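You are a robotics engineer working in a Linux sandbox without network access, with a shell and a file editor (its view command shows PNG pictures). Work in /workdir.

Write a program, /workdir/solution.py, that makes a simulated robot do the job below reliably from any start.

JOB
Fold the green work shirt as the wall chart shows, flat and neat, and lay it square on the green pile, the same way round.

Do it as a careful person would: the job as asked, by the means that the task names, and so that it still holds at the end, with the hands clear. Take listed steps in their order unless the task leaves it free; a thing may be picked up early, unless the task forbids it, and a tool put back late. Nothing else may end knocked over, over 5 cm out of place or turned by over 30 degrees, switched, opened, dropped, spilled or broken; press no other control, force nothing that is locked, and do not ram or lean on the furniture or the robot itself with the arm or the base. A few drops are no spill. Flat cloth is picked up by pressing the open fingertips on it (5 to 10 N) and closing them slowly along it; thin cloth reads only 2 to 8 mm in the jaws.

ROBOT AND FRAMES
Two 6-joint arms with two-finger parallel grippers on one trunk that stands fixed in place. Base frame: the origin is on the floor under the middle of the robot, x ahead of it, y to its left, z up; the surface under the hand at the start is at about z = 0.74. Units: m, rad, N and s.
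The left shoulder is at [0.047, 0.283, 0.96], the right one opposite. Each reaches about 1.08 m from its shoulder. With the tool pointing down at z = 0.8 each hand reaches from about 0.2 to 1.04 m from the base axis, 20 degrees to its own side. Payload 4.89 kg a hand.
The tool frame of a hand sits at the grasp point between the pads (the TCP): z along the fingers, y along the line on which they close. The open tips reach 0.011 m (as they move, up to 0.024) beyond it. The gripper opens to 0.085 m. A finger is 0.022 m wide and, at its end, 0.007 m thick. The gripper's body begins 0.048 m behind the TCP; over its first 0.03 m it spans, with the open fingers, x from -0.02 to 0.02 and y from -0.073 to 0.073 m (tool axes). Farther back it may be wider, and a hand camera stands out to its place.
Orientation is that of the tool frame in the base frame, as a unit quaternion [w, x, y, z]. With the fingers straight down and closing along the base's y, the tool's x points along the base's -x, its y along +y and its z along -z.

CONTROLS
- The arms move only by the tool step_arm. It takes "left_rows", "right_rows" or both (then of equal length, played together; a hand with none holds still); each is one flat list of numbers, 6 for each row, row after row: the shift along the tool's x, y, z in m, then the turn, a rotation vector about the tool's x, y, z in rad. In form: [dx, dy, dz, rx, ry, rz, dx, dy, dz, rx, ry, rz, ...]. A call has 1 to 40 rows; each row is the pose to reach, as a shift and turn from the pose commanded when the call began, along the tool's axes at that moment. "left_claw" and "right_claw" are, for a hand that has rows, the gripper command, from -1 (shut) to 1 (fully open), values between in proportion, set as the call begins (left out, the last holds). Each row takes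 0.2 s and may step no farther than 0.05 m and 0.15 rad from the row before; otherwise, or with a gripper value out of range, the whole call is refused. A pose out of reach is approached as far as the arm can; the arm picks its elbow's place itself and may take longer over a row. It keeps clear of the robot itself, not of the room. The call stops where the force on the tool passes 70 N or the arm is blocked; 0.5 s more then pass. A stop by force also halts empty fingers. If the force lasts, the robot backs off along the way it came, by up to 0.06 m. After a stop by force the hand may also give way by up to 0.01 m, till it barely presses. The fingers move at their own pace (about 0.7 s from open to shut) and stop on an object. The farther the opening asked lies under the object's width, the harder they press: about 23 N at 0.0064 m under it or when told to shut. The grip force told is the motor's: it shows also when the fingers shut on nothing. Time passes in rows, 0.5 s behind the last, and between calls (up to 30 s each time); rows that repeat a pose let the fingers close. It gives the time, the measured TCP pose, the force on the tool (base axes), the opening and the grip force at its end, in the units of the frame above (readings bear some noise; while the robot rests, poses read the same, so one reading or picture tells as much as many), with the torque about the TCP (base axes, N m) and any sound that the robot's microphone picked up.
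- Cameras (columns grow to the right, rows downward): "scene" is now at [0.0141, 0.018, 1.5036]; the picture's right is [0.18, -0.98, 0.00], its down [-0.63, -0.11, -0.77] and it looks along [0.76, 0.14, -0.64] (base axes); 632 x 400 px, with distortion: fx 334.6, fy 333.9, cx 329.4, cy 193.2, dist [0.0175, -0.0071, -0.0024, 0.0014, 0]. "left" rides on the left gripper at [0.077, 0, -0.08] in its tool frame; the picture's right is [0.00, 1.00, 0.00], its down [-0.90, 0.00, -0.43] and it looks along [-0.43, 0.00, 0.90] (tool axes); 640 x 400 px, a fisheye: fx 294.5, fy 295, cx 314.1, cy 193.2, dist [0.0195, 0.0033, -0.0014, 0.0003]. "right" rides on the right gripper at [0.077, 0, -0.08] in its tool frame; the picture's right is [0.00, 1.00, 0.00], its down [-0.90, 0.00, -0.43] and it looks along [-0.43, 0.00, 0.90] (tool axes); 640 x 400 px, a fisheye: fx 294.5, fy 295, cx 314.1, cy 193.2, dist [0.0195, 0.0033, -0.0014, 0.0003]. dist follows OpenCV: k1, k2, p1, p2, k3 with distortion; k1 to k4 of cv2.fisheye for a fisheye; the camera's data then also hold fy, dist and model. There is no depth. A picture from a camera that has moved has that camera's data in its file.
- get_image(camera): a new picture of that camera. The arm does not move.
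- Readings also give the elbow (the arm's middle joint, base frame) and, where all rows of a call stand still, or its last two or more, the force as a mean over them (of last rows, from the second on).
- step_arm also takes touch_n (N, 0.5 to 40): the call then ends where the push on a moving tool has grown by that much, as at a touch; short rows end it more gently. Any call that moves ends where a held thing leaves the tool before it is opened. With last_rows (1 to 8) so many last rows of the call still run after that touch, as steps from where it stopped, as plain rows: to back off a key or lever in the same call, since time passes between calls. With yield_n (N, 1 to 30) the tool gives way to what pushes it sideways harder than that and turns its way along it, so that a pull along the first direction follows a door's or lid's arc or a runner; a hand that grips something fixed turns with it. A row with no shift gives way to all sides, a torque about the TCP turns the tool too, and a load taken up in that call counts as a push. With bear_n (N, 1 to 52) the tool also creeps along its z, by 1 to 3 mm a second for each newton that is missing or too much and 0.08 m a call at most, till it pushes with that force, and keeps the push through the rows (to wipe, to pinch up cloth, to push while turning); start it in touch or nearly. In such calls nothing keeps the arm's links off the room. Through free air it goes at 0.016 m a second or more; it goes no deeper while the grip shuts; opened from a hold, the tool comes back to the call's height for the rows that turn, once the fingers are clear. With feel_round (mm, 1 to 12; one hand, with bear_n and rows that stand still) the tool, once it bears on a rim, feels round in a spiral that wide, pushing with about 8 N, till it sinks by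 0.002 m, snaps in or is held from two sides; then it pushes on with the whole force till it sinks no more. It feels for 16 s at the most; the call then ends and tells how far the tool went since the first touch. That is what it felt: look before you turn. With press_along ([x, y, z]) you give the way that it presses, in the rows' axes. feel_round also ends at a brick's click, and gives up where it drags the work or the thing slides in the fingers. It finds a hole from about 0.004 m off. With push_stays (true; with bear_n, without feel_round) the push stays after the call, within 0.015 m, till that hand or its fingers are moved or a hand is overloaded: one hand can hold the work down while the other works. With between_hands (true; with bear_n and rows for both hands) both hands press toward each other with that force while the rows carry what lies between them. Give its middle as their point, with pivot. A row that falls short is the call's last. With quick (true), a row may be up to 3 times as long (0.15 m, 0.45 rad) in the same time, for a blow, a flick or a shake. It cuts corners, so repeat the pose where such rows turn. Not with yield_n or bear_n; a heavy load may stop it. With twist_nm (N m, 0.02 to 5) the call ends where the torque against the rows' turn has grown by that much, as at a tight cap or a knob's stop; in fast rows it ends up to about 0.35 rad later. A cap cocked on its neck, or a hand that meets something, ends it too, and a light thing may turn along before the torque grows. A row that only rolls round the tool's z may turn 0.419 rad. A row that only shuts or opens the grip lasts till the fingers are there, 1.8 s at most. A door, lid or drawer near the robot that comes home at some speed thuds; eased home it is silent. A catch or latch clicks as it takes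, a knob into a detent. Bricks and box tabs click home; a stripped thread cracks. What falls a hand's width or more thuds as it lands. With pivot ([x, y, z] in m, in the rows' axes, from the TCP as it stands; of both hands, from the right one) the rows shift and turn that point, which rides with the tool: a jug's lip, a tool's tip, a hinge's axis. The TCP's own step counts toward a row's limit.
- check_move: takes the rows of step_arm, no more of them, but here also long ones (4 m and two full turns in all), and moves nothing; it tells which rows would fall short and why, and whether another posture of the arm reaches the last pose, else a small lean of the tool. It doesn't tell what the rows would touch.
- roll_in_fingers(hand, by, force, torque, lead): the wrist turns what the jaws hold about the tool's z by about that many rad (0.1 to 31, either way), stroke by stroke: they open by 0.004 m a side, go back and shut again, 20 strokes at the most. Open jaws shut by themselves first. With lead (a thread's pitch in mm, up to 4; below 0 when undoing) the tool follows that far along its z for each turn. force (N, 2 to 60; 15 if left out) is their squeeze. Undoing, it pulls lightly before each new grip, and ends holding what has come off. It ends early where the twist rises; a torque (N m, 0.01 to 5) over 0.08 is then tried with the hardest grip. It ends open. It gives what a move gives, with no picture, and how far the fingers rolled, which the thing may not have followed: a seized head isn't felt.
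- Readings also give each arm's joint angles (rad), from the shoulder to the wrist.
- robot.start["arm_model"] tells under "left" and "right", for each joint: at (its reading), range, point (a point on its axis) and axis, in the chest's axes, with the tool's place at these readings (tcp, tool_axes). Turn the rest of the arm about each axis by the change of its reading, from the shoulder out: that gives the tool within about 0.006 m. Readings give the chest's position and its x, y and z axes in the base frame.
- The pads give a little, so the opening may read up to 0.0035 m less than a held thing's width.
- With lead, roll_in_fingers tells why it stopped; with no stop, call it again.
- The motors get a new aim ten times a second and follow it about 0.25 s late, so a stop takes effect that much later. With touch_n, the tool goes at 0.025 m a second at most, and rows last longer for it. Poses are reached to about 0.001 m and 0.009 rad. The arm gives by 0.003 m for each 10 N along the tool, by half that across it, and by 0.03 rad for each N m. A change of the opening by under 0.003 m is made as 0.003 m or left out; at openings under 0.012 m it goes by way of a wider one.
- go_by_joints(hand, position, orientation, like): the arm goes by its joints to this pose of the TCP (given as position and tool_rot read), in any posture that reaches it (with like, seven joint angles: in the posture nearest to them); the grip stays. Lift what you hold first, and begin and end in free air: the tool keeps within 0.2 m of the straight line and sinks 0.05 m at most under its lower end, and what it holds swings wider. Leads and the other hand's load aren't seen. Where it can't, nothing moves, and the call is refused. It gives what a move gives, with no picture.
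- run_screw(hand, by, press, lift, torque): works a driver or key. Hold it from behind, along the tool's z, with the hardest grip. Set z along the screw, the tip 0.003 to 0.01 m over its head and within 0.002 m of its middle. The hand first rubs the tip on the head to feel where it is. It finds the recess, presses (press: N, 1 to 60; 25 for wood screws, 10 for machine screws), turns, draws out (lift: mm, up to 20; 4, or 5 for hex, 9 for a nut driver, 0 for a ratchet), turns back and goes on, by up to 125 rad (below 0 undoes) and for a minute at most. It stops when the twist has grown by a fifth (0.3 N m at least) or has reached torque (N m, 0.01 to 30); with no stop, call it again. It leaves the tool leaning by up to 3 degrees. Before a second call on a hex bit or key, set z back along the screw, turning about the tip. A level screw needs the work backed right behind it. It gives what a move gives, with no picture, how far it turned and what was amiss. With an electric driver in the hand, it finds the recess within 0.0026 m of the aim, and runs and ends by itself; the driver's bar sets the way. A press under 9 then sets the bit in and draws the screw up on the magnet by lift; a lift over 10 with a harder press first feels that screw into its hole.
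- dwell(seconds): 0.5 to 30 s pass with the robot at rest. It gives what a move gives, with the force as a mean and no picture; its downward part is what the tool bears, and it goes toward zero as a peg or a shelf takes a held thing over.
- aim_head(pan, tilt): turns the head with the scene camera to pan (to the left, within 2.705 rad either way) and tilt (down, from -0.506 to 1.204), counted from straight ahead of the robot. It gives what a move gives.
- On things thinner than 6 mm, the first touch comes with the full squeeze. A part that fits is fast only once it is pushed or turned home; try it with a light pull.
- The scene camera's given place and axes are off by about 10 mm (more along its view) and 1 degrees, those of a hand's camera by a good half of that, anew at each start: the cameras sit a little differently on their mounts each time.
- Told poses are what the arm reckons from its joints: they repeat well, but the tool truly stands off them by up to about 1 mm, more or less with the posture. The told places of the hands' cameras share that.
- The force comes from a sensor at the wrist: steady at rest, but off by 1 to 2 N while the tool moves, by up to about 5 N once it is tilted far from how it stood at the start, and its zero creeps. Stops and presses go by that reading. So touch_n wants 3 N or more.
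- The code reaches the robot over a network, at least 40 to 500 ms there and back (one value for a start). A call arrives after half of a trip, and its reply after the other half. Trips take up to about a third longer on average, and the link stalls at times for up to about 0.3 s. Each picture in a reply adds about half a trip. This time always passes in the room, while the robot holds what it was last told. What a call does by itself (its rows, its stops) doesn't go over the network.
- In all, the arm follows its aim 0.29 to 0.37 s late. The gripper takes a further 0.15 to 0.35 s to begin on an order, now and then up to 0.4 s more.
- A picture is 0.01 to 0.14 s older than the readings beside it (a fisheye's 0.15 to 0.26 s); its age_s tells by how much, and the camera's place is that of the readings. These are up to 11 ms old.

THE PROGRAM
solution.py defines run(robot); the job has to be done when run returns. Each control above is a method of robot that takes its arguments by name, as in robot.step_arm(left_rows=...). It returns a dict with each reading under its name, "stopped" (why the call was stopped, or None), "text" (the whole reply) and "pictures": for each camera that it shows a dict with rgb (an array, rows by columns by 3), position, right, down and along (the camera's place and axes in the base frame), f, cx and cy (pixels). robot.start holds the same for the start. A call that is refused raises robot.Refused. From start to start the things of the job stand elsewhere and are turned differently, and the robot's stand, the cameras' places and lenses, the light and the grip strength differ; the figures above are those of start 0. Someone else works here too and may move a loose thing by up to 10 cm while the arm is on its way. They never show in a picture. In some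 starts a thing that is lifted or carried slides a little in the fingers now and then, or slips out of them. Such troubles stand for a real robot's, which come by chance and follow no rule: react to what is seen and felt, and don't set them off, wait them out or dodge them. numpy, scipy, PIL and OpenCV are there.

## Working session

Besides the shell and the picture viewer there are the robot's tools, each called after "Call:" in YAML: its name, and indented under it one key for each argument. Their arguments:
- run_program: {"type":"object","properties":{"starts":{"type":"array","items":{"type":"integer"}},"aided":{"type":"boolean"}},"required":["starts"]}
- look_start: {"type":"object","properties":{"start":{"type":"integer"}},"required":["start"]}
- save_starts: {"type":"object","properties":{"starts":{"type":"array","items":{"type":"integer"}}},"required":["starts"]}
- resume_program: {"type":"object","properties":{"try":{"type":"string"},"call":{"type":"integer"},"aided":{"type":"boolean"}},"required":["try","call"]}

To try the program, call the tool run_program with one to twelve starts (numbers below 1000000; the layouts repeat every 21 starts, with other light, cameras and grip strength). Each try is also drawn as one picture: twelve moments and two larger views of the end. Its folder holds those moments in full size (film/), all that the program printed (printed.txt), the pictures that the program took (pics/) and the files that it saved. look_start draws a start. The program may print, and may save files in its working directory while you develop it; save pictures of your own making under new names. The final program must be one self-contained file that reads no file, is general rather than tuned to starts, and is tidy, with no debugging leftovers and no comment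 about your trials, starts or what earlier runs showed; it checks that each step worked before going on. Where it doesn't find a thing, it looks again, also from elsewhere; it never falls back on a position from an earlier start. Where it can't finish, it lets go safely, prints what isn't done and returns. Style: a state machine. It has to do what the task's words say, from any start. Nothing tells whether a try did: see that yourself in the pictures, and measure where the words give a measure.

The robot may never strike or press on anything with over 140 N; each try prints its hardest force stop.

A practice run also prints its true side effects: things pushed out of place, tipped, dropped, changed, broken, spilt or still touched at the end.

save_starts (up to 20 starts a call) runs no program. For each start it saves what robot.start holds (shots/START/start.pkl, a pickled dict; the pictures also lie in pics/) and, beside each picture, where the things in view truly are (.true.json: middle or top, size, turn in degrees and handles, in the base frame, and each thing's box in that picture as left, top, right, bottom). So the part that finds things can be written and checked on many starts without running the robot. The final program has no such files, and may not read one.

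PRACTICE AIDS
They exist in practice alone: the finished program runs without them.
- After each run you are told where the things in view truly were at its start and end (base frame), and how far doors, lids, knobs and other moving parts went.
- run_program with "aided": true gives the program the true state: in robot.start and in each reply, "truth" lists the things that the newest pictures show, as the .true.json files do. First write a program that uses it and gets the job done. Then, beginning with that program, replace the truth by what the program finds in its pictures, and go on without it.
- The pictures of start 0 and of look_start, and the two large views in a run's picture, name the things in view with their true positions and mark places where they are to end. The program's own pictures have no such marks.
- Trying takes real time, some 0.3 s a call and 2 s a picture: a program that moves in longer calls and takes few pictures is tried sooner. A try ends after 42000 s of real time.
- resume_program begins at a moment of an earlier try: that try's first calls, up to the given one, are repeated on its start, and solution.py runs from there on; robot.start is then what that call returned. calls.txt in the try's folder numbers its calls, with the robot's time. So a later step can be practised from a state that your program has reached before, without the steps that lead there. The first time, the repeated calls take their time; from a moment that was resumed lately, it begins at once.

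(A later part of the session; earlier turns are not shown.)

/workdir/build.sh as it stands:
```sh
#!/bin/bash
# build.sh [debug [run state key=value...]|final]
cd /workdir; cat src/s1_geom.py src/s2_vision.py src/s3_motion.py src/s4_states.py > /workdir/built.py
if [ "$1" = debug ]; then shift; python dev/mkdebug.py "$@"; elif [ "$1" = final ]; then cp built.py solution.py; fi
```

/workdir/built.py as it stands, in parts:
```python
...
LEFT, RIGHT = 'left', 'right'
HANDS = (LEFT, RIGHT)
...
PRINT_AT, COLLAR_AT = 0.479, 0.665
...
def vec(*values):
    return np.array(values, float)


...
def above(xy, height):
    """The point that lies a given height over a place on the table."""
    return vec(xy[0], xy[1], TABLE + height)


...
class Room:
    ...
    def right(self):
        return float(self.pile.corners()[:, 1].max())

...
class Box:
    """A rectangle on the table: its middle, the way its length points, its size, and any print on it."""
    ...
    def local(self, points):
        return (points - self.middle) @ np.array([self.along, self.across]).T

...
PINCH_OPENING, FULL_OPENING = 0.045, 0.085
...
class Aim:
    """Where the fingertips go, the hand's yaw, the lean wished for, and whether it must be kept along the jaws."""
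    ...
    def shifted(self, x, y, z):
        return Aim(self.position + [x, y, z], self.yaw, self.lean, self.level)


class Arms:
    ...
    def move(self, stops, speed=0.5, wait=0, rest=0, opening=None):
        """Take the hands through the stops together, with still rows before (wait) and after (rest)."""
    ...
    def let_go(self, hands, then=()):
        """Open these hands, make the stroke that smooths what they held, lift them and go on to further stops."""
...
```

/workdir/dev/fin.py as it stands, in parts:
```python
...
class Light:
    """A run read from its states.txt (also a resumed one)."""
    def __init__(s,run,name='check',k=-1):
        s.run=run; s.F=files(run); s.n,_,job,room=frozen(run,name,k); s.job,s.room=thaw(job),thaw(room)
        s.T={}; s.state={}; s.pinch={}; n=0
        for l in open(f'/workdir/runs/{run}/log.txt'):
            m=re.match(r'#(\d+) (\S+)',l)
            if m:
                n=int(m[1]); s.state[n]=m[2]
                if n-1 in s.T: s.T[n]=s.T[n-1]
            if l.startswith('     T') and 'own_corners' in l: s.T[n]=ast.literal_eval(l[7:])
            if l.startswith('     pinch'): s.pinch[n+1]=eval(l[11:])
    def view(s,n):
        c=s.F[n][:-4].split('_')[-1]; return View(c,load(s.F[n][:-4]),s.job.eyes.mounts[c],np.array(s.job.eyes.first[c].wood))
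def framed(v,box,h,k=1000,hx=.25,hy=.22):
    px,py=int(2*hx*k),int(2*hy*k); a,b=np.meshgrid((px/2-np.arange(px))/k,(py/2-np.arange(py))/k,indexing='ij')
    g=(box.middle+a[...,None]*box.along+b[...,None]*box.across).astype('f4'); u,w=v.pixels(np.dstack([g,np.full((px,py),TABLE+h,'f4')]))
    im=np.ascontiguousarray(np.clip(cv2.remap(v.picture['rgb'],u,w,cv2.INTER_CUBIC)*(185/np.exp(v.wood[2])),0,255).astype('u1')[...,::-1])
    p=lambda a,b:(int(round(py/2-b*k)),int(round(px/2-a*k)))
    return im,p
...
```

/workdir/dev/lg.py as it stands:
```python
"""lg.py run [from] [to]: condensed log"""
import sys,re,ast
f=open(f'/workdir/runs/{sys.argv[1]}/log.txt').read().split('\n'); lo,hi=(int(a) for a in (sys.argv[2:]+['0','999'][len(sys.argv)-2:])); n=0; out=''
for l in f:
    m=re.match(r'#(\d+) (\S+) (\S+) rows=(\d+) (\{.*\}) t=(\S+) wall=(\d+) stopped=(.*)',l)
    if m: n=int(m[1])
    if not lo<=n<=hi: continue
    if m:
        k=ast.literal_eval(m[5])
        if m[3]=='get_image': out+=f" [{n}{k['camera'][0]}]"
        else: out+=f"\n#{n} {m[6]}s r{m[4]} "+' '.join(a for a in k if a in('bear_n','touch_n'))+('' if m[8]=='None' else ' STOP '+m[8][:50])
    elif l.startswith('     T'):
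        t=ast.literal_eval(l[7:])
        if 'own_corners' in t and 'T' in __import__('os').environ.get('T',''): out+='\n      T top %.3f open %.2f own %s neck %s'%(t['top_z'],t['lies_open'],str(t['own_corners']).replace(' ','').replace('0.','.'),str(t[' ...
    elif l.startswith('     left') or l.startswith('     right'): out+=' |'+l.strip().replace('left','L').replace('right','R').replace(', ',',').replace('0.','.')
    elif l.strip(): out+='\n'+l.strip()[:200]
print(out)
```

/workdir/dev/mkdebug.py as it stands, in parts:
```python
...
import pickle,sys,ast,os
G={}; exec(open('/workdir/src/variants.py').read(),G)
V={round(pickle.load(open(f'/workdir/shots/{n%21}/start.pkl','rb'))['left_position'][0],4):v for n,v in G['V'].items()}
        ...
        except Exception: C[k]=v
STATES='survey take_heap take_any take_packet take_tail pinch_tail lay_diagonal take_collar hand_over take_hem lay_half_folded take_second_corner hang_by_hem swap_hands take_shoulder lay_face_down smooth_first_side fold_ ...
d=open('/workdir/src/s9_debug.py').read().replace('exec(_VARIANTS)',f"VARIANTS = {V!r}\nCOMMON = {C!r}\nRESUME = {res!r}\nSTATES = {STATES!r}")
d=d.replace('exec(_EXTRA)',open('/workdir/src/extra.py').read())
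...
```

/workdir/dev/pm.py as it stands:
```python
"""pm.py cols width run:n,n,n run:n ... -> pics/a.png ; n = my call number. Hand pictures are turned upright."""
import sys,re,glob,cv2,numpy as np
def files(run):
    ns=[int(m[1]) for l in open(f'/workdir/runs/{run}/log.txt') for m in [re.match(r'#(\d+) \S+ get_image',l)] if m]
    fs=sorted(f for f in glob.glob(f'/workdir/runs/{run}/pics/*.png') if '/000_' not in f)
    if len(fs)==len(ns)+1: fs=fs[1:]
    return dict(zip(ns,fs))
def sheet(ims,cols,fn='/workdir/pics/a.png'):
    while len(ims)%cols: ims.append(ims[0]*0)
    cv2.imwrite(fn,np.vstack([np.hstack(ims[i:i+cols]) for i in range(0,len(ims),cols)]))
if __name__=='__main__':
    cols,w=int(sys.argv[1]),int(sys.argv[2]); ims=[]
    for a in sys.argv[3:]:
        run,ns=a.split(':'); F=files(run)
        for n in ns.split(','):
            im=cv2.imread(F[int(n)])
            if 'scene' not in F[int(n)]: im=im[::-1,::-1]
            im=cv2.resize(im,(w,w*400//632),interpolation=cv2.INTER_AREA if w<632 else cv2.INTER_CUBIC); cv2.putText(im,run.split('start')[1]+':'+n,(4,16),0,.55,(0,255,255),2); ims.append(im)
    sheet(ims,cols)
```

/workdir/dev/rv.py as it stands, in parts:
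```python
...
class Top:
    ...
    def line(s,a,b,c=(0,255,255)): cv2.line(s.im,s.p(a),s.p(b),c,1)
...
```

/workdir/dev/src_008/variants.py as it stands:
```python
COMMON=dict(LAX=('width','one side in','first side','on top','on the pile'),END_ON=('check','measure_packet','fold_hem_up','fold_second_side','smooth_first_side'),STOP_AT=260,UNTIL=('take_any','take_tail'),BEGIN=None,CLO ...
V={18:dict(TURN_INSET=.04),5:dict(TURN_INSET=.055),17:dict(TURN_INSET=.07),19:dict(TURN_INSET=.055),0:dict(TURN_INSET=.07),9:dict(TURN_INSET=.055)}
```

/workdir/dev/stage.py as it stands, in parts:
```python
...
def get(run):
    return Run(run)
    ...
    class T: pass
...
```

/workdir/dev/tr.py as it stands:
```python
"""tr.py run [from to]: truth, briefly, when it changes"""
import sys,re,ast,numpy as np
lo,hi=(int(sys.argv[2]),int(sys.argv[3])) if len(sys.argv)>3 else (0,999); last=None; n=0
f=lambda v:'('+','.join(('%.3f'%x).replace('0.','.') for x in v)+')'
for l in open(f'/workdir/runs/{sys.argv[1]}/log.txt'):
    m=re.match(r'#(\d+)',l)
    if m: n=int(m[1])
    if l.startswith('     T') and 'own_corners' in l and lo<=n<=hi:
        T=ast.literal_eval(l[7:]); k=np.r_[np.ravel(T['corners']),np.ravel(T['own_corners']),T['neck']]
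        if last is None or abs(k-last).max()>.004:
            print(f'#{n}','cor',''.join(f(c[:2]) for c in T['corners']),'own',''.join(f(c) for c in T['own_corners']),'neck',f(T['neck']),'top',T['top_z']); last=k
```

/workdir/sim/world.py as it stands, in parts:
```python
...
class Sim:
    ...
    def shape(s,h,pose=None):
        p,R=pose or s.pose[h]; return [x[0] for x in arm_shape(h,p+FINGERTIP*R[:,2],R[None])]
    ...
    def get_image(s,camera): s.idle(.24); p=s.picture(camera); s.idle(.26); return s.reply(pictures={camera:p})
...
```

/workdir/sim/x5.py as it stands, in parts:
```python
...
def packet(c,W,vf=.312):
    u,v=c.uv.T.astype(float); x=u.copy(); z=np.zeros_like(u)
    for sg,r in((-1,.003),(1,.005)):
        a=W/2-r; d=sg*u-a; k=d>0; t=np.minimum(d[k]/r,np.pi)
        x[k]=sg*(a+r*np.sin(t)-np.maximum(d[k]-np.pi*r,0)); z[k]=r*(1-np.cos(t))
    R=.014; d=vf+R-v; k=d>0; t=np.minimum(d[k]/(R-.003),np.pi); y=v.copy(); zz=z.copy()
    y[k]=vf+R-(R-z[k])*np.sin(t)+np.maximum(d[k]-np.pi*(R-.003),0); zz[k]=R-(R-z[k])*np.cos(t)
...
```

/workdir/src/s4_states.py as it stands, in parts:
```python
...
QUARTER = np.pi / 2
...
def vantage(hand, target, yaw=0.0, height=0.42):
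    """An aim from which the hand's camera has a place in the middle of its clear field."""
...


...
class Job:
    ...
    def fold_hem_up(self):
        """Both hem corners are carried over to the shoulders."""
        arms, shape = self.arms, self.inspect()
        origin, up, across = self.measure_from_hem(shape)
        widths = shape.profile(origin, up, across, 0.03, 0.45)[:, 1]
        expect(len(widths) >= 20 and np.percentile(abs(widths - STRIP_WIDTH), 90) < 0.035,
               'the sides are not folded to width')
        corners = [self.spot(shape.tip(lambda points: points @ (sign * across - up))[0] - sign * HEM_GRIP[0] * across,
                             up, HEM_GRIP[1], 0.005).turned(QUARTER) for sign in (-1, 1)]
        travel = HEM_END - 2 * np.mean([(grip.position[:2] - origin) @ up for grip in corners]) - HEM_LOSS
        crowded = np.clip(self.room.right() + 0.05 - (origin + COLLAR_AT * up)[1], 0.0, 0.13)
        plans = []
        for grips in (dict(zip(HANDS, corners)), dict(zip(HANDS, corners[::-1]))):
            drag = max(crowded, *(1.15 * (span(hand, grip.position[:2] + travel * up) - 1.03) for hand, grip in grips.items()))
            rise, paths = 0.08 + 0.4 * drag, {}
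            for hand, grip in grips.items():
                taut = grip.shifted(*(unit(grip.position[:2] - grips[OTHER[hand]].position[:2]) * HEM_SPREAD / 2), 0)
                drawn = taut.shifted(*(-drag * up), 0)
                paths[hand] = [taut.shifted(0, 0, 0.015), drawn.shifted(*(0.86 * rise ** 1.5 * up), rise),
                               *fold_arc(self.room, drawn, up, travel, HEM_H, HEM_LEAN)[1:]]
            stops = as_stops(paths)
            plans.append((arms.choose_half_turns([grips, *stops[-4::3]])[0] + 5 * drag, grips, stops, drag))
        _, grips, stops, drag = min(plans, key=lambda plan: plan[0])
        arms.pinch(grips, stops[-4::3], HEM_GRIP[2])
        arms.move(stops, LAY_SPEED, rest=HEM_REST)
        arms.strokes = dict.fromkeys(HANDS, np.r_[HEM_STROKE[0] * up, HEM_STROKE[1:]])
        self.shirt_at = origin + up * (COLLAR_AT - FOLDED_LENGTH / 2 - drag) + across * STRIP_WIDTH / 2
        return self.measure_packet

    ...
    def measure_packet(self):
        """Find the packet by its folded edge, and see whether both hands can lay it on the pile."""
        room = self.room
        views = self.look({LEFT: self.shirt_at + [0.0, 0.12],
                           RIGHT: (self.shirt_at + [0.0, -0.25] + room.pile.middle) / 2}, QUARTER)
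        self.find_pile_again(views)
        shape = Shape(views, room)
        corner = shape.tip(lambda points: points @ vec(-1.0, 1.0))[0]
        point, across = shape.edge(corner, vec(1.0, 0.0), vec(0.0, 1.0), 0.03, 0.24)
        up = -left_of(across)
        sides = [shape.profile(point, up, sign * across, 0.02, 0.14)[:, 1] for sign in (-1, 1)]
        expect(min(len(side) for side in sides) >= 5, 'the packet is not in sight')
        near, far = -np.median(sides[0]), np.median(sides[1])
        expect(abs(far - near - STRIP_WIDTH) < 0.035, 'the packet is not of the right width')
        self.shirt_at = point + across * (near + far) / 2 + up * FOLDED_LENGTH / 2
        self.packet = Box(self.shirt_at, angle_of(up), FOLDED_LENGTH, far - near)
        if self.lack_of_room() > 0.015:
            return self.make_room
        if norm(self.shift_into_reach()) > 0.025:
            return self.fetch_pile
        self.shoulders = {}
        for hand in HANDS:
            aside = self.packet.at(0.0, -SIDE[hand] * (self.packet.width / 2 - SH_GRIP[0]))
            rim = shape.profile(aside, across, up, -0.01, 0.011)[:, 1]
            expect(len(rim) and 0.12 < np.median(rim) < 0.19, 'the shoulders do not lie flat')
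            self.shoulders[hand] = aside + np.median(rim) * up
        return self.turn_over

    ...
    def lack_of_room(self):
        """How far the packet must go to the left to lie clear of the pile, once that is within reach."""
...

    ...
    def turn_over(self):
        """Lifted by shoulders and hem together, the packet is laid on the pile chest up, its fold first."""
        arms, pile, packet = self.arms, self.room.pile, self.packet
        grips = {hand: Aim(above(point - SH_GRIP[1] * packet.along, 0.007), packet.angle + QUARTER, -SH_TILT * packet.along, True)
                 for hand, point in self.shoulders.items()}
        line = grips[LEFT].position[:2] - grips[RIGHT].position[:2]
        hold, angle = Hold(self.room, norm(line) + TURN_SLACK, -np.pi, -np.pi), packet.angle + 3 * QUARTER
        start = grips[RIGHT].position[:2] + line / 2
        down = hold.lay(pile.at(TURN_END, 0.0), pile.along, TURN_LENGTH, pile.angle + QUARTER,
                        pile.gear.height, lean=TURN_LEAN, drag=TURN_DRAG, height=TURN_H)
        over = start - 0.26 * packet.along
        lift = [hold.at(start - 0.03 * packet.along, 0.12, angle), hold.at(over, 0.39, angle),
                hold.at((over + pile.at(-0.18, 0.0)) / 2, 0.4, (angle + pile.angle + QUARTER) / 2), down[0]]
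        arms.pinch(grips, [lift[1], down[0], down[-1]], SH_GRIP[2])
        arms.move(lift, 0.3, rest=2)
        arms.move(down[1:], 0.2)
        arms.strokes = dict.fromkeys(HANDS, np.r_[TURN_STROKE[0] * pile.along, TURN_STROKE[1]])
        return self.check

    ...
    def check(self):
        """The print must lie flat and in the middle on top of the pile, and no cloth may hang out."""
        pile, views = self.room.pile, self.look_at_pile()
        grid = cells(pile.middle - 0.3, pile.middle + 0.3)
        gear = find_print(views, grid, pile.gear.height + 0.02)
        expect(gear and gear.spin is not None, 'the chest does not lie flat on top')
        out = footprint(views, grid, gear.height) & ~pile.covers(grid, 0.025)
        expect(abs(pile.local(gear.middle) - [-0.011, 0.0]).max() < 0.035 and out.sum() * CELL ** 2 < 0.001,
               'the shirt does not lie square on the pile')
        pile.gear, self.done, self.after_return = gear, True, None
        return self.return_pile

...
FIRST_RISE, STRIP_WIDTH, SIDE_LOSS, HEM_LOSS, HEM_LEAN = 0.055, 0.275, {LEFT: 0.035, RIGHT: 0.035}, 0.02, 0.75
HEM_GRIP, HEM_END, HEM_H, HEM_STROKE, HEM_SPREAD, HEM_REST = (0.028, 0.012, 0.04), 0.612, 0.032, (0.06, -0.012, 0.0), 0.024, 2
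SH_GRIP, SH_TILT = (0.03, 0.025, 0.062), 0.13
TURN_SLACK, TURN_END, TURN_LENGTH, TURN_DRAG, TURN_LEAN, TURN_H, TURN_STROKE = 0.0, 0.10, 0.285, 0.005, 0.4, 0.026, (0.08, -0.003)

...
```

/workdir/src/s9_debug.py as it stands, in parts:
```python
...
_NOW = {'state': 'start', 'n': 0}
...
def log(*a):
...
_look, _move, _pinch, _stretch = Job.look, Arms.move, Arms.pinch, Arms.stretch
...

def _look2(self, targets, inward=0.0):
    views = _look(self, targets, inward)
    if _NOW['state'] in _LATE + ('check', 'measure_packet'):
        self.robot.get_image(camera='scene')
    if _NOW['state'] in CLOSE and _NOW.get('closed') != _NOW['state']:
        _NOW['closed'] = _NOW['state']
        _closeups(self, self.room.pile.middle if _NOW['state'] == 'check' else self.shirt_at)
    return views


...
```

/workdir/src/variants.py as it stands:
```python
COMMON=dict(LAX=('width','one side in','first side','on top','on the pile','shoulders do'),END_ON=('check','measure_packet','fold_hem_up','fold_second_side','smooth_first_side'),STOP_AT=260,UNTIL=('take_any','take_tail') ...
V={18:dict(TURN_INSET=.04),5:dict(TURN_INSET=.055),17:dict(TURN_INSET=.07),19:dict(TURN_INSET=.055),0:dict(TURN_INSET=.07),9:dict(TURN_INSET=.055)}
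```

View /workdir/pics/a.png

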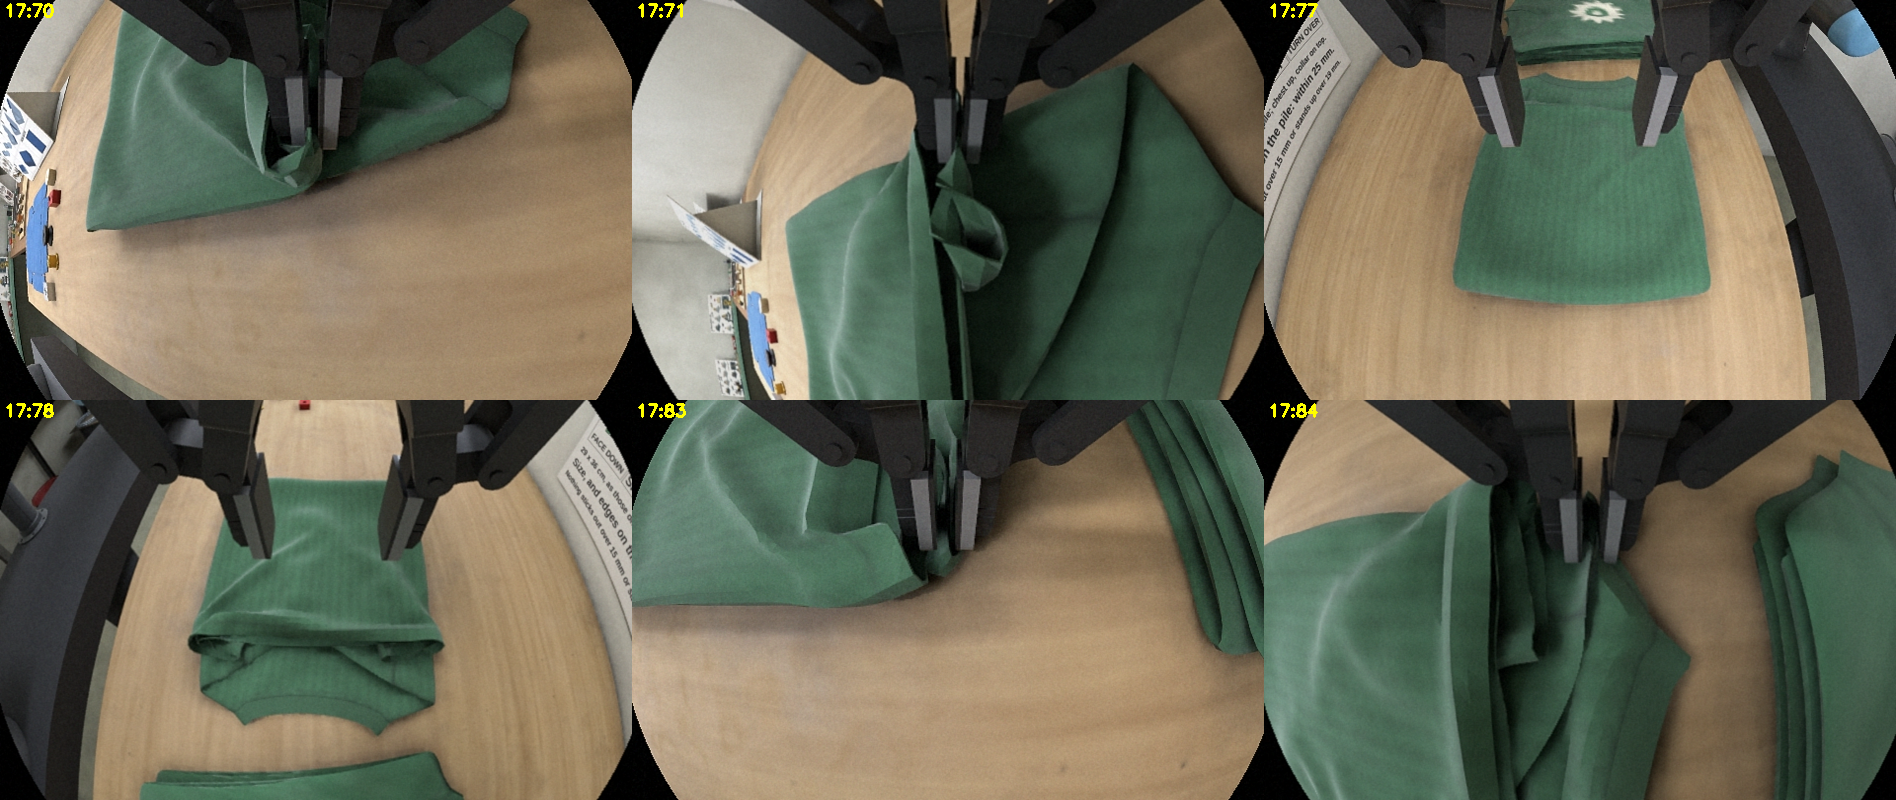

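```bash
cd /workdir/dev; cat > tv.py <<'E'
"""tv.py run:n[:h],n ... "dict(...)" : top views (table frame, 2 cm ticks) round the packet (p) or the pile."""
from fin import *
o=dict(k=1100,hx=.2,hy=.24,cols=3,h=.015); o.update(eval(sys.argv[-1])); ims=[]
for a in sys.argv[1:-1]:
    run,ns=a.split(':'); R=Light(run,o.get('name','turn_over'),o.get('which',-1))
    for n in map(int,ns.split(',')):
        if R.state[n] in('check','return_pile'):
            im,p=framed(R.view(n),R.room.pile,.05,o['k'],.24,.2); im=np.ascontiguousarray(np.rot90(im,-1)); H=im.shape[1]
            P=lambda a,b:(H-1-p(a,b)[1],p(a,b)[0])
            for a in(-1,1):
                for b in(-1,1): cv2.line(im,P(a*.18,b*.143),P(a*.15,b*.143),(0,255,255),1); cv2.line(im,P(a*.18,b*.143),P(a*.18,b*.113),(0,255,255),1)
            for q in R.T[n]['own_corners']+[R.T[n]['neck']]: cv2.circle(im,P(*R.room.pile.local(vec(*q[:2]))),2,(0,0,255),-1)
        else:
            b=R.job.packet; im,p=framed(R.view(n),Box(b.middle,b.angle+np.pi/2,0,0),o['h'],o['k'],.2,.24)
            for t in np.arange(-.18,.221,.02): cv2.line(im,p(.2,-t),p(.19 if round(t*100+18)%10 else .18,-t),(0,255,255),1)
            for t in(-.143,.143): cv2.line(im,p(t,.24),p(t,.2),(0,255,255),1); cv2.line(im,p(t,-.24),p(t,-.21),(0,255,255),1)
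        cv2.putText(im,f"{run} #{n} top {R.T[n]['top_z']}",(4,im.shape[0]-6),0,.5,(0,255,255),1); ims.append(im)
sheet(ims,o['cols'])
E
python tv.py 011_start17:77,78,95,99 "dict(cols=4,k=950)" && echo ok
```

```text
ok
```

View /workdir/pics/a.png

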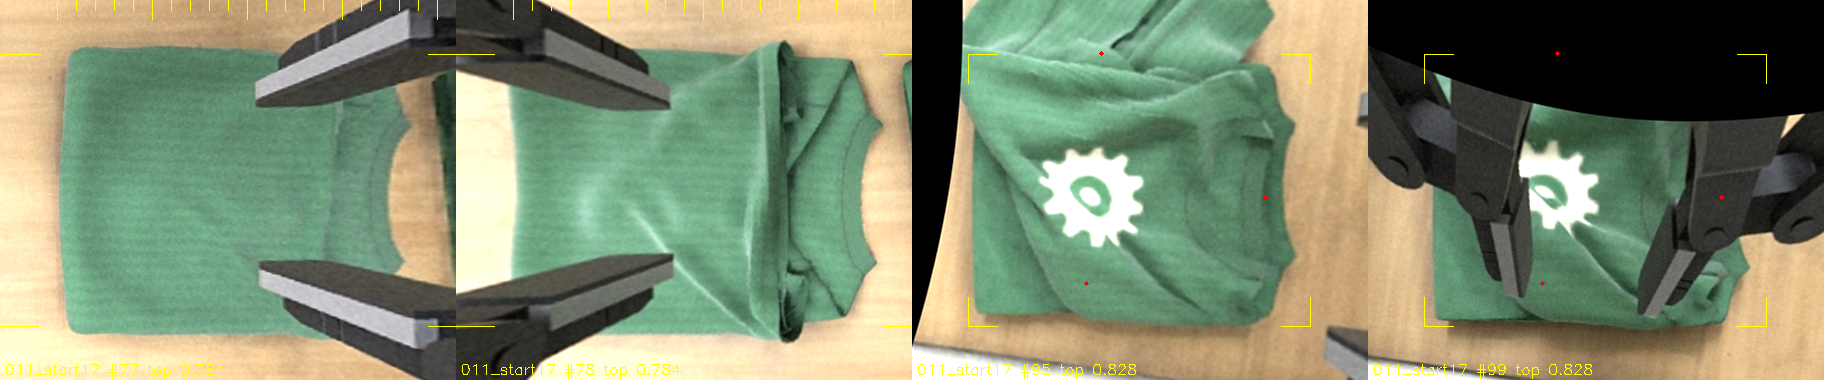

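```bash
cd /workdir; python - <<'E'
p='src/s4_states.py'; s=open(p).read()
s=s.replace("(0.028, 0.012, 0.04), 0.612, 0.032, (0.06, -0.012, 0.0), 0.024, 2","(0.028, 0.012, 0.04), 0.652, 0.032, (0.06, -0.012, 0.0), 0.02, 0")
s=s.replace("SH_GRIP, SH_TILT = (0.03, 0.025, 0.062), 0.13","SH_GRIP, SH_TILT = (0.028, 0.021, 0.052), 0.13")
s=s.replace("= 0.0, 0.10, 0.285, 0.005, 0.4, 0.026, (0.08, -0.003)","= 0.014, 0.105, 0.285, 0.005, 0.7, 0.038, (0.07, -0.014, 0.0)")
s=s.replace("np.r_[TURN_STROKE[0] * pile.along, TURN_STROKE[1]]","np.r_[TURN_STROKE[0] * pile.along, TURN_STROKE[1:]]")
s=s.replace("Aim(above(point - SH_GRIP[1] * packet.along, 0.007)","Aim(above(point - SH_GRIP[1] * packet.along, 0.005)")
open(p,'w').write(s)
E
./build.sh debug 008_start17 fold_hem_up "CLOSE=('check',)" "SEE=('turn_over',)"
```

```text
resume 008_start17 call 59
starts [18, 5, 17, 19, 0, 9]
```

Call:
resume_program:
  try: "008_start17"
  call: 59
  aided: true

```text
start 17: the program ran to its end; ended at 165 s after 41 calls; force stops 0; side effects: none; picture: runs/012_start17/film.png
truly, at the start (base frame, m): green work shirt middle [0.573, 0.043, 0.781], its own corners (two of the hem, then the upper outer ends) [[0.431, 0.058, 0.742], [0.57, 0.061, 0.741], [0.505, -0.05, 0.743], [0.489, 0.106, 0.741]], the middle of its top edge [0.712, 0.063, 0.749], 13% lying open; red clamp middle [0.45, 0.405, 0.749], turned -90.0 degrees; nylon wheel middle [0.51, 0.475, 0.75], turned -90.0 degrees; brass bushing middle [0.33, 0.405, 0.75], turned -90.0 degrees; black pulley middle [0.385, 0.475, 0.749], turned -90.0 degrees; folded green shirt middle [0.484, -0.481, 0.769], turned -82.0 degrees
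truly, at the end (base frame, m): green work shirt middle [0.449, -0.482, 0.795], its own corners (two of the hem, then the upper outer ends) [[0.602, -0.374, 0.786], [0.619, -0.58, 0.791], [0.453, -0.481, 0.784], [0.398, -0.48, 0.784]], the middle of its top edge [0.611, -0.464, 0.786], 29% lying open; folded green shirt middle [0.484, -0.481, 0.769], turned -82.0 degrees; folded green shirt middle [0.499, -0.467, 0.749], turned -85.0 degrees
truly, parts that move: blue box inner wall turns from 90 (shut) to 0 (open) degrees: -0 at the start, -0 to -0 on the way, -0 at the end; blue box wall top turns from 90 (shut) to 0 (open) degrees: -0 at the start, -0 to -0 on the way, -0 at the end; blue box front wall turns from 90 (shut) to 0 (open) degrees: -0 at the start, -0 to -0 on the way, -0 at the end; blue box left front ear turns from 90 (shut) to 0 (open) degrees: -0 at the start, -0 to -0 on the way, -0 at the end; blue box right front ear turns from 90 (shut) to 0 (open) degrees: -0 at the start, -0 to -0 on the way, -0 at the end; blue box left side turns from 90 (shut) to 0 (open) degrees: 0 at the start, 0 to 0 on the way, 0 at the end; blue box right side turns from 90 (shut) to 0 (open) degrees: 0 at the start, 0 to 0 on the way, 0 at the end
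The shirt lies folded on the pile.
```

```bash
cd /workdir/dev; python lg.py 012_start17; python tr.py 012_start17 66 200; cat ../runs/012_start17/printed.txt
```

```text
#59 106.5s r0 
===== fold_hem_up 106.4
#60 110.4s r11  |L [.4917,.1525,1.1801] F [-.2,.2,-.1] w .0456 |R [.4923,-.1846,1.1795] F [-.6,-.1,-.4] w .0448 [61l] [62r] [63s]
pinch {'left': ([0.386, 0.319, 0.745], -0.02), 'right': ([0.617, 0.309, 0.745], -0.02)}
#64 113.8s r9  |L [.3861,.3191,.7672] F [-.4,.4,4.3] w .0408 |R [.6148,.3094,.7676] F [-1.0,.0,5.1] w .04
#65 115.5s r1 bear_n |L [.3861,.3185,.7686] F [-.1,-1.5,7.7] w .004 |R [.6149,.3091,.7693] F [-.7,-1.2,6.7] w .0028
#66 120.5s r20  |L [.3738,-.234,.7887] F [-.2,-.4,.4] w .0032 |R [.6249,-.246,.7875] F [.2,-.8,.5] w .0024 [67s]
===== measure_packet 120.5
#68 125.1s r15  |L [.4942,.0283,1.1806] F [.0,-.7,-.4] w .0456 |R [.4874,-.4103,1.1796] F [.3,.3,-.5] w .0456 [69l] [70r] [71s]
===== make_room 125.1
pinch {'left': ([0.384, 0.058, 0.75], -0.03), 'right': ([0.602, 0.051, 0.75], -3.17)}
#72 128.2s r9  |L [.3838,.0579,.7719] F [.2,-.1,2.7] w .0456 |R [.6038,.0511,.772] F [-1.2,.0,3.7] w .0456
#73 129.1s r1 bear_n |L [.3838,.0576,.7711] F [.1,.2,3.4] w .046 |R [.6038,.0513,.7716] F [-1.2,-.4,4.2] w .0456
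#74 131.4s r1 bear_n |L [.385,.0563,.774] F [.2,-2.4,7.5] w .0076 |R [.6035,.0509,.7739] F [-2.2,-.9,8.4] w .0068
#75 132.8s r3  |L [.3818,.0828,.7817] F [.8,-.9,-.1] w .006 |R [.603,.0805,.7823] F [-1.3,.1,-.2] w .006 [76s]
===== measure_packet 132.8
#77 137.5s r16  |L [.4862,.0406,1.1801] F [.3,-.3,-.6] w .0452 |R [.484,-.4048,1.1793] F [-.2,.1,-.2] w .0448 [78l] [79r] [80s]
===== turn_over 137.5
pinch {'left': ([0.371, -0.223, 0.745], 0.0), 'right': ([0.611, -0.23, 0.745], 0.0)}
#81 140.6s r9  |L [.376,-.2258,.7668] F [-.8,-.9,4.8] w .0524 |R [.6179,-.2333,.7666] F [-2.3,-1.5,5.7] w .0524
#82 146.4s r1 bear_n |L [.3784,-.2268,.7716] F [-.6,-1.3,6.9] w .008 |R [.6193,-.2337,.7714] F [-1.1,1.1,7.6] w .0072 [83l] [84r]
#85 152.3s r24  |L [.2971,-.3682,1.1061] F [1.9,-1.9,-1.5] w .0064 |R [.3325,-.6286,1.1092] F [-.6,1.8,-.7] w .006 [86s] [87l] [88r]
#89 155.6s r11  |L [.5771,-.3337,.8332] F [.4,-1.6,.0] w .0068 |R [.6162,-.5884,.8309] F [-2.5,.5,-.9] w .006 [90s] [91l] [92r]
===== check 155.6
#93 160.3s r14  |L [.4345,-.1828,1.1836] F [-.1,-.1,-.7] w .0444 |R [.4843,-.4832,1.1831] F [-.5,-1.0,-.5] w .0448 [94l] [95r] [96s]
#97 163.1s r8  |L [.4278,-.2398,1.0019] F [.4,.0,-.3] w .0444 |R [.4833,-.6126,1.0] F [-1.7,1.1,-.1] w .0448 [98l] [99r]
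#100 165.3s r6  |L [.4346,-.1821,1.184] F [-.8,.0,-.4] w .0448 |R [.4843,-.483,1.1827] F [-.4,-.7,-.4] w .0448
UNLIKE the shirt does not lie square on the pile
===== return_pile 165.3
#66 cor (.353,.054)(.357,-.256)(.632,-.265)(.633,.053) own (.408,-.229,.789)(.608,-.259,.771)(.471,-.149,.765)(.544,-.131,.745) neck (.488,-.274,.742) top 0.797
#68 cor (.346,-.254)(.632,-.265)(.633,.053)(.353,.055) own (.403,-.260,.755)(.613,-.255,.752)(.470,-.149,.765)(.544,-.131,.745) neck (.488,-.274,.742) top 0.789
#72 cor (.347,-.254)(.632,-.265)(.634,.056)(.366,.063) own (.403,-.260,.755)(.612,-.255,.752)(.470,-.149,.765)(.544,-.131,.745) neck (.488,-.274,.742) top 0.789
#74 cor (.354,.058)(.347,-.240)(.634,-.256)(.638,.054) own (.402,-.247,.756)(.612,-.243,.752)(.470,-.137,.765)(.546,-.122,.745) neck (.490,-.265,.742) top 0.784
#75 cor (.343,-.221)(.629,-.242)(.632,.078)(.360,.080) own (.399,-.229,.755)(.607,-.225,.753)(.468,-.119,.765)(.543,-.106,.745) neck (.485,-.249,.742) top 0.784
#77 cor (.341,-.221)(.629,-.242)(.633,.082)(.355,.084) own (.399,-.230,.755)(.607,-.225,.753)(.468,-.120,.765)(.543,-.106,.745) neck (.485,-.249,.742) top 0.783
#81 cor (.343,-.222)(.630,-.241)(.633,.082)(.355,.084) own (.398,-.228,.754)(.605,-.226,.749)(.468,-.120,.765)(.543,-.107,.745) neck (.485,-.249,.742) top 0.775
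#82 cor (.339,-.228)(.637,-.236)(.631,.069)(.353,.071) own (.402,-.226,.759)(.604,-.231,.753)(.466,-.135,.763)(.542,-.119,.745) neck (.485,-.250,.750) top 0.776
#85 cor (.293,-.339)(.333,-.658)(.391,-.620)(.349,-.357) own (.302,-.403,1.105)(.330,-.620,1.086)(.345,-.486,.939)(.318,-.537,.925) neck (.300,-.495,1.095) top 1.106
#87 cor (.293,-.339)(.333,-.657)(.386,-.621)(.344,-.357) own (.302,-.403,1.105)(.330,-.620,1.086)(.342,-.486,.938)(.315,-.537,.925) neck (.300,-.495,1.095) top 1.106
#88 cor (.268,-.368)(.333,-.657)(.377,-.622)(.333,-.359) own (.302,-.403,1.105)(.330,-.620,1.086)(.337,-.486,.937)(.310,-.538,.925) neck (.300,-.495,1.096) top 1.106
#89 cor (.299,-.355)(.343,-.635)(.621,-.615)(.573,-.303) own (.579,-.368,.828)(.603,-.583,.811)(.453,-.481,.784)(.398,-.480,.785) neck (.580,-.459,.828) top 0.84
#93 cor (.298,-.355)(.342,-.635)(.641,-.613)(.594,-.301) own (.602,-.374,.786)(.619,-.580,.791)(.453,-.481,.784)(.398,-.480,.784) neck (.611,-.464,.786) top 0.832
The shirt lies folded on the pile.
```

```bash
cd /workdir/dev; python tv.py 012_start17:78,79,94,95,98,99 "dict(cols=3,k=1150)" && cp ../pics/a.png ../pics/b.png && python pm.py 3 632 012_start17:83,84,86,87,88,90,91,92,96 && echo ok
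```

```text
ok
```

View /workdir/pics/b.png

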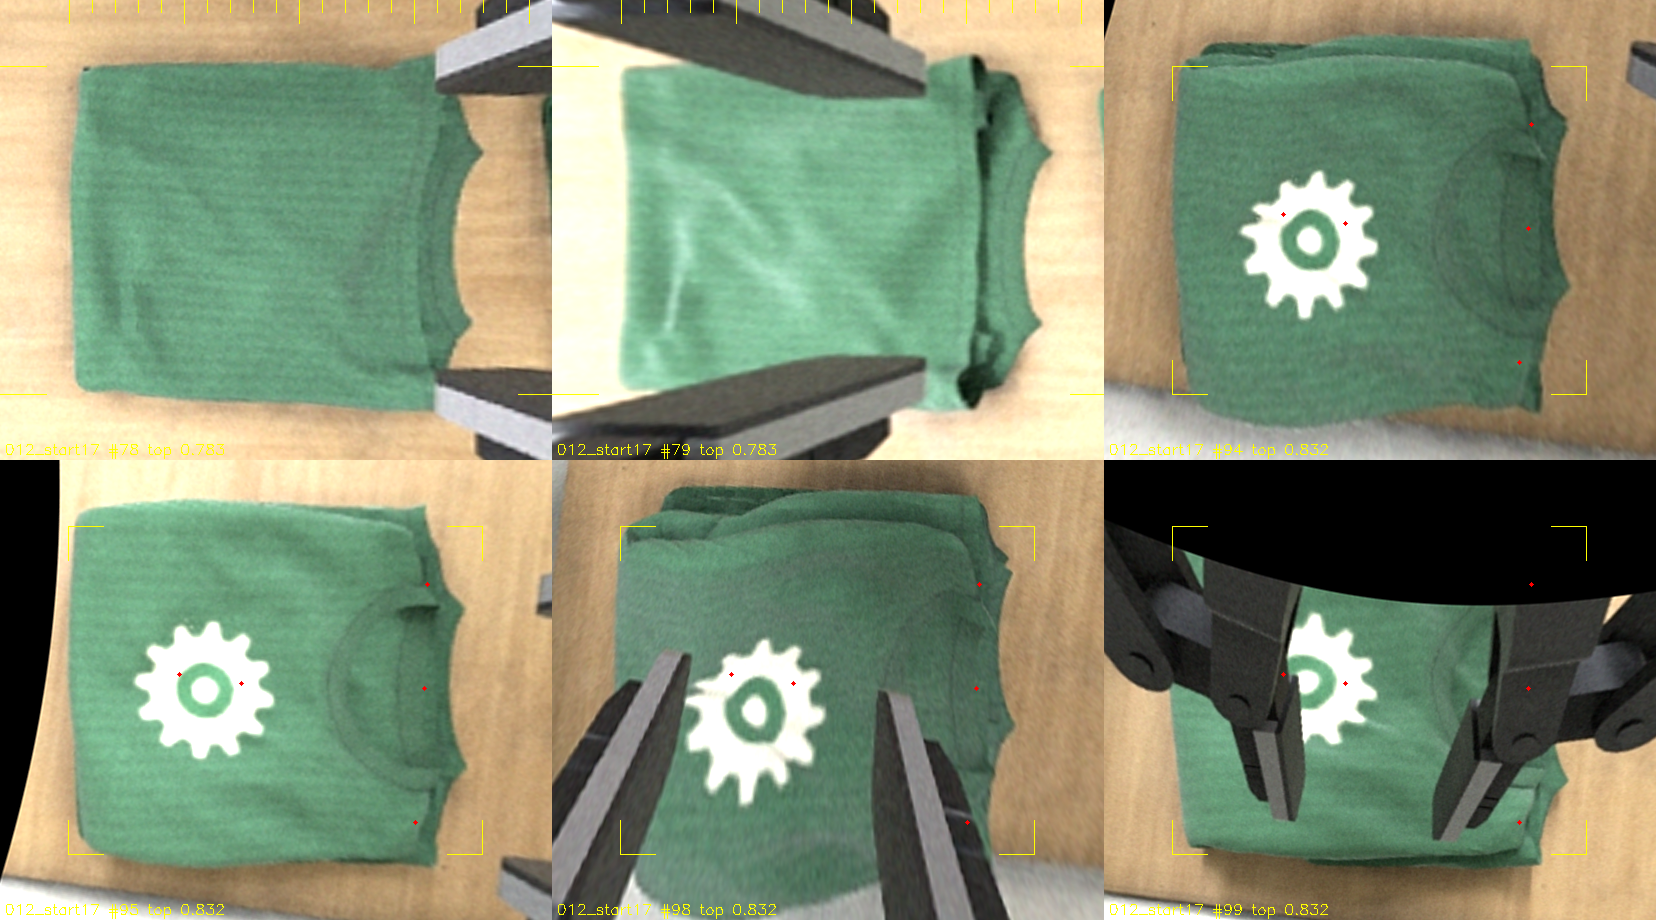

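View /workdir/pics/a.png

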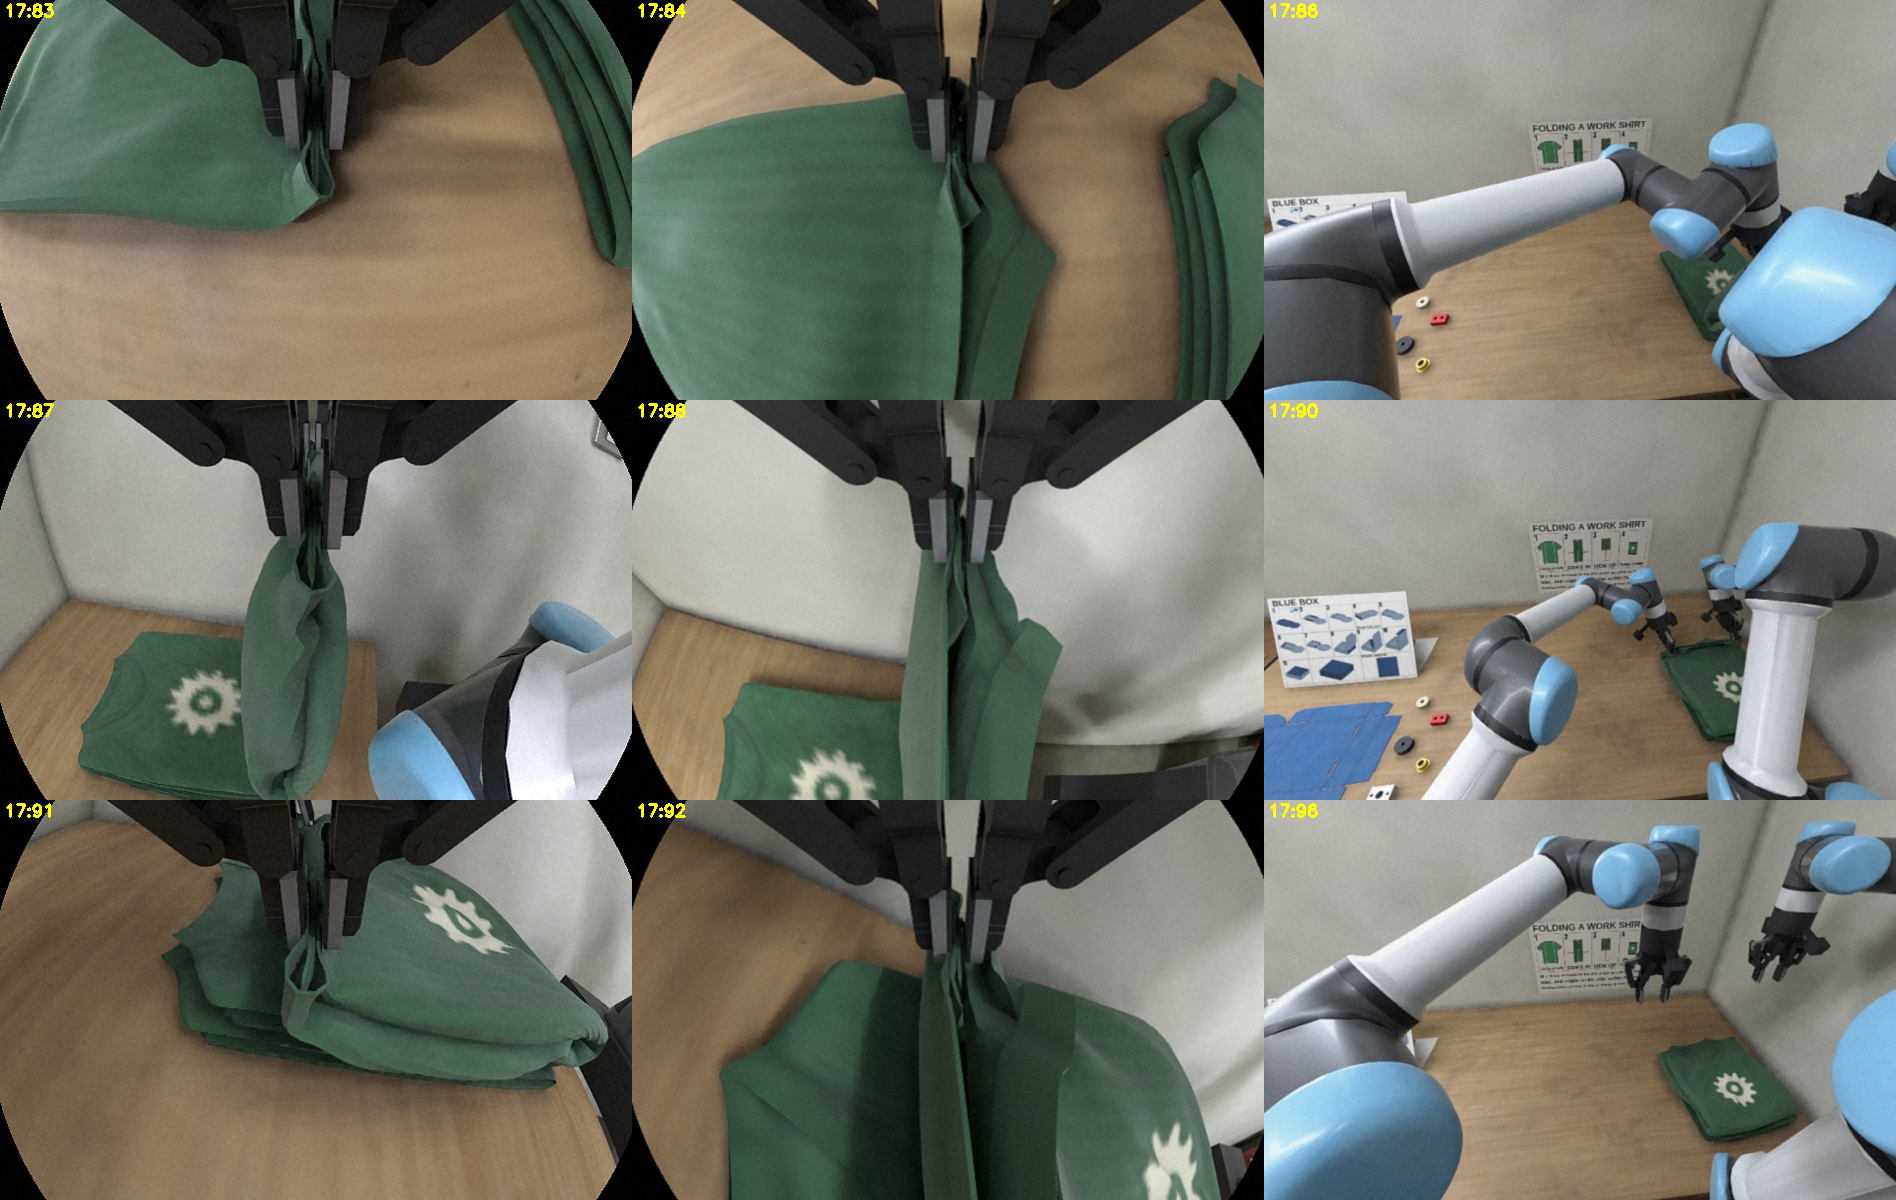

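```bash
cd /workdir; python - <<'E'
p='src/s4_states.py'; s=open(p).read()
s=s.replace("0.652, 0.032, (0.06, -0.012, 0.0), 0.02, 0","0.645, 0.032, (0.06, -0.012, 0.0), 0.015, 0")
s=s.replace("0.86 * rise ** 1.5","0.65 * rise ** 1.5").replace("self.room.right() + 0.05 - (origin + COLLAR_AT * up)[1]","self.room.right() + 0.06 - (origin + COLLAR_AT * up)[1]")
s=s.replace("if self.lack_of_room() > 0.015:","if self.lack_of_room() > 0.025:")
s=s.replace("= 0.014, 0.105, 0.285,","= 0.01, 0.105, 0.285,")
s=s.replace("""TURN_STROKE[1:]])
        return self.check
""","""TURN_STROKE[1:]])
        return self.smooth_collar

    def smooth_collar(self):
        \"\"\"The collar has drooped onto the chest: the right hand's open fingers brush it forward.\"\"\"
        pile = self.room.pile

        def at(along, height):
            return {RIGHT: Aim(above(pile.at(along, 0.0), pile.gear.height + height), pile.angle, BRUSH_LEAN * pile.along, True)}
        self.arms.let_go(HANDS, [{LEFT: vantage(LEFT, pile.middle + [-0.05, 0.3]), **at(BRUSH[0][0] - 0.01, 0.09)}])
        self.arms.move([at(*point) for point in BRUSH], 0.15, opening=FULL_OPENING)
        return self.check
""")
s=s.replace("SH_GRIP, SH_TILT =","BRUSH, BRUSH_LEAN = ((0.055, 0.05), (0.065, 0.009), (0.13, 0.007), (0.19, 0.007), (0.2, 0.03)), 0.0\nSH_GRIP, SH_TILT =")
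open(p,'w').write(s)
p='dev/mkdebug.py'; s=open(p).read()
s=s.replace("turn_over check","turn_over smooth_collar check"); open(p,'w').write(s)
p='src/s9_debug.py'; s=open(p).read()
s=s.replace("""def _look2(self""","""def _scan(self):
    pile = self.room.pile
    base = vantage(RIGHT, pile.middle, pile.angle + QUARTER, 0.33)
    for d in (-0.07, 0.0, 0.07):
        _move(self.arms, [{RIGHT: base.shifted(*(d * pile.along), 0)}], rest=2, opening=FULL_OPENING)
        log('     scan')
        self.robot.get_image(camera=RIGHT)


def _look2(self""")
s=s.replace("""    if _NOW['state'] in CLOSE and""","""    if _NOW['state'] == 'check' and SCAN:
        _scan(self)
    if _NOW['state'] in CLOSE and""")
open(p,'w').write(s)
p='src/variants.py'; s=open(p).read()
s=s.replace("BEGIN=None,","BEGIN=None,SCAN=True,"); open(p,'w').write(s)
E
./build.sh debug 008_start17 fold_hem_up "SEE=()"
```

```text
resume 008_start17 call 59
starts [18, 5, 17, 19, 0, 9]
```

Call:
resume_program:
  try: "008_start17"
  call: 59
  aided: true

```text
start 17: the program ran to its end; ended at 156 s after 30 calls; force stops 0; side effects: none; picture: runs/013_start17/film.png
truly, at the start (base frame, m): green work shirt middle [0.573, 0.043, 0.781], its own corners (two of the hem, then the upper outer ends) [[0.431, 0.058, 0.742], [0.57, 0.061, 0.741], [0.505, -0.05, 0.743], [0.489, 0.106, 0.741]], the middle of its top edge [0.712, 0.063, 0.749], 13% lying open; red clamp middle [0.45, 0.405, 0.749], turned -90.0 degrees; nylon wheel middle [0.51, 0.475, 0.75], turned -90.0 degrees; brass bushing middle [0.33, 0.405, 0.75], turned -90.0 degrees; black pulley middle [0.385, 0.475, 0.749], turned -90.0 degrees; folded green shirt middle [0.484, -0.481, 0.769], turned -82.0 degrees
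truly, at the end (base frame, m): green work shirt middle [0.441, -0.495, 0.797], its own corners (two of the hem, then the upper outer ends) [[0.604, -0.384, 0.793], [0.606, -0.56, 0.793], [0.426, -0.514, 0.784], [0.381, -0.507, 0.793]], the middle of its top edge [0.601, -0.461, 0.786], 27% lying open; folded green shirt middle [0.484, -0.481, 0.769], turned -82.0 degrees; folded green shirt middle [0.499, -0.467, 0.749], turned -85.0 degrees
truly, parts that move: blue box inner wall turns from 90 (shut) to 0 (open) degrees: -0 at the start, -0 to -0 on the way, -0 at the end; blue box wall top turns from 90 (shut) to 0 (open) degrees: -0 at the start, -0 to -0 on the way, -0 at the end; blue box front wall turns from 90 (shut) to 0 (open) degrees: -0 at the start, -0 to -0 on the way, -0 at the end; blue box left front ear turns from 90 (shut) to 0 (open) degrees: -0 at the start, -0 to -0 on the way, -0 at the end; blue box right front ear turns from 90 (shut) to 0 (open) degrees: -0 at the start, -0 to -0 on the way, -0 at the end; blue box left side turns from 90 (shut) to 0 (open) degrees: 0 at the start, 0 to 0 on the way, 0 at the end; blue box right side turns from 90 (shut) to 0 (open) degrees: 0 at the start, 0 to 0 on the way, 0 at the end
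The shirt lies folded on the pile.
```

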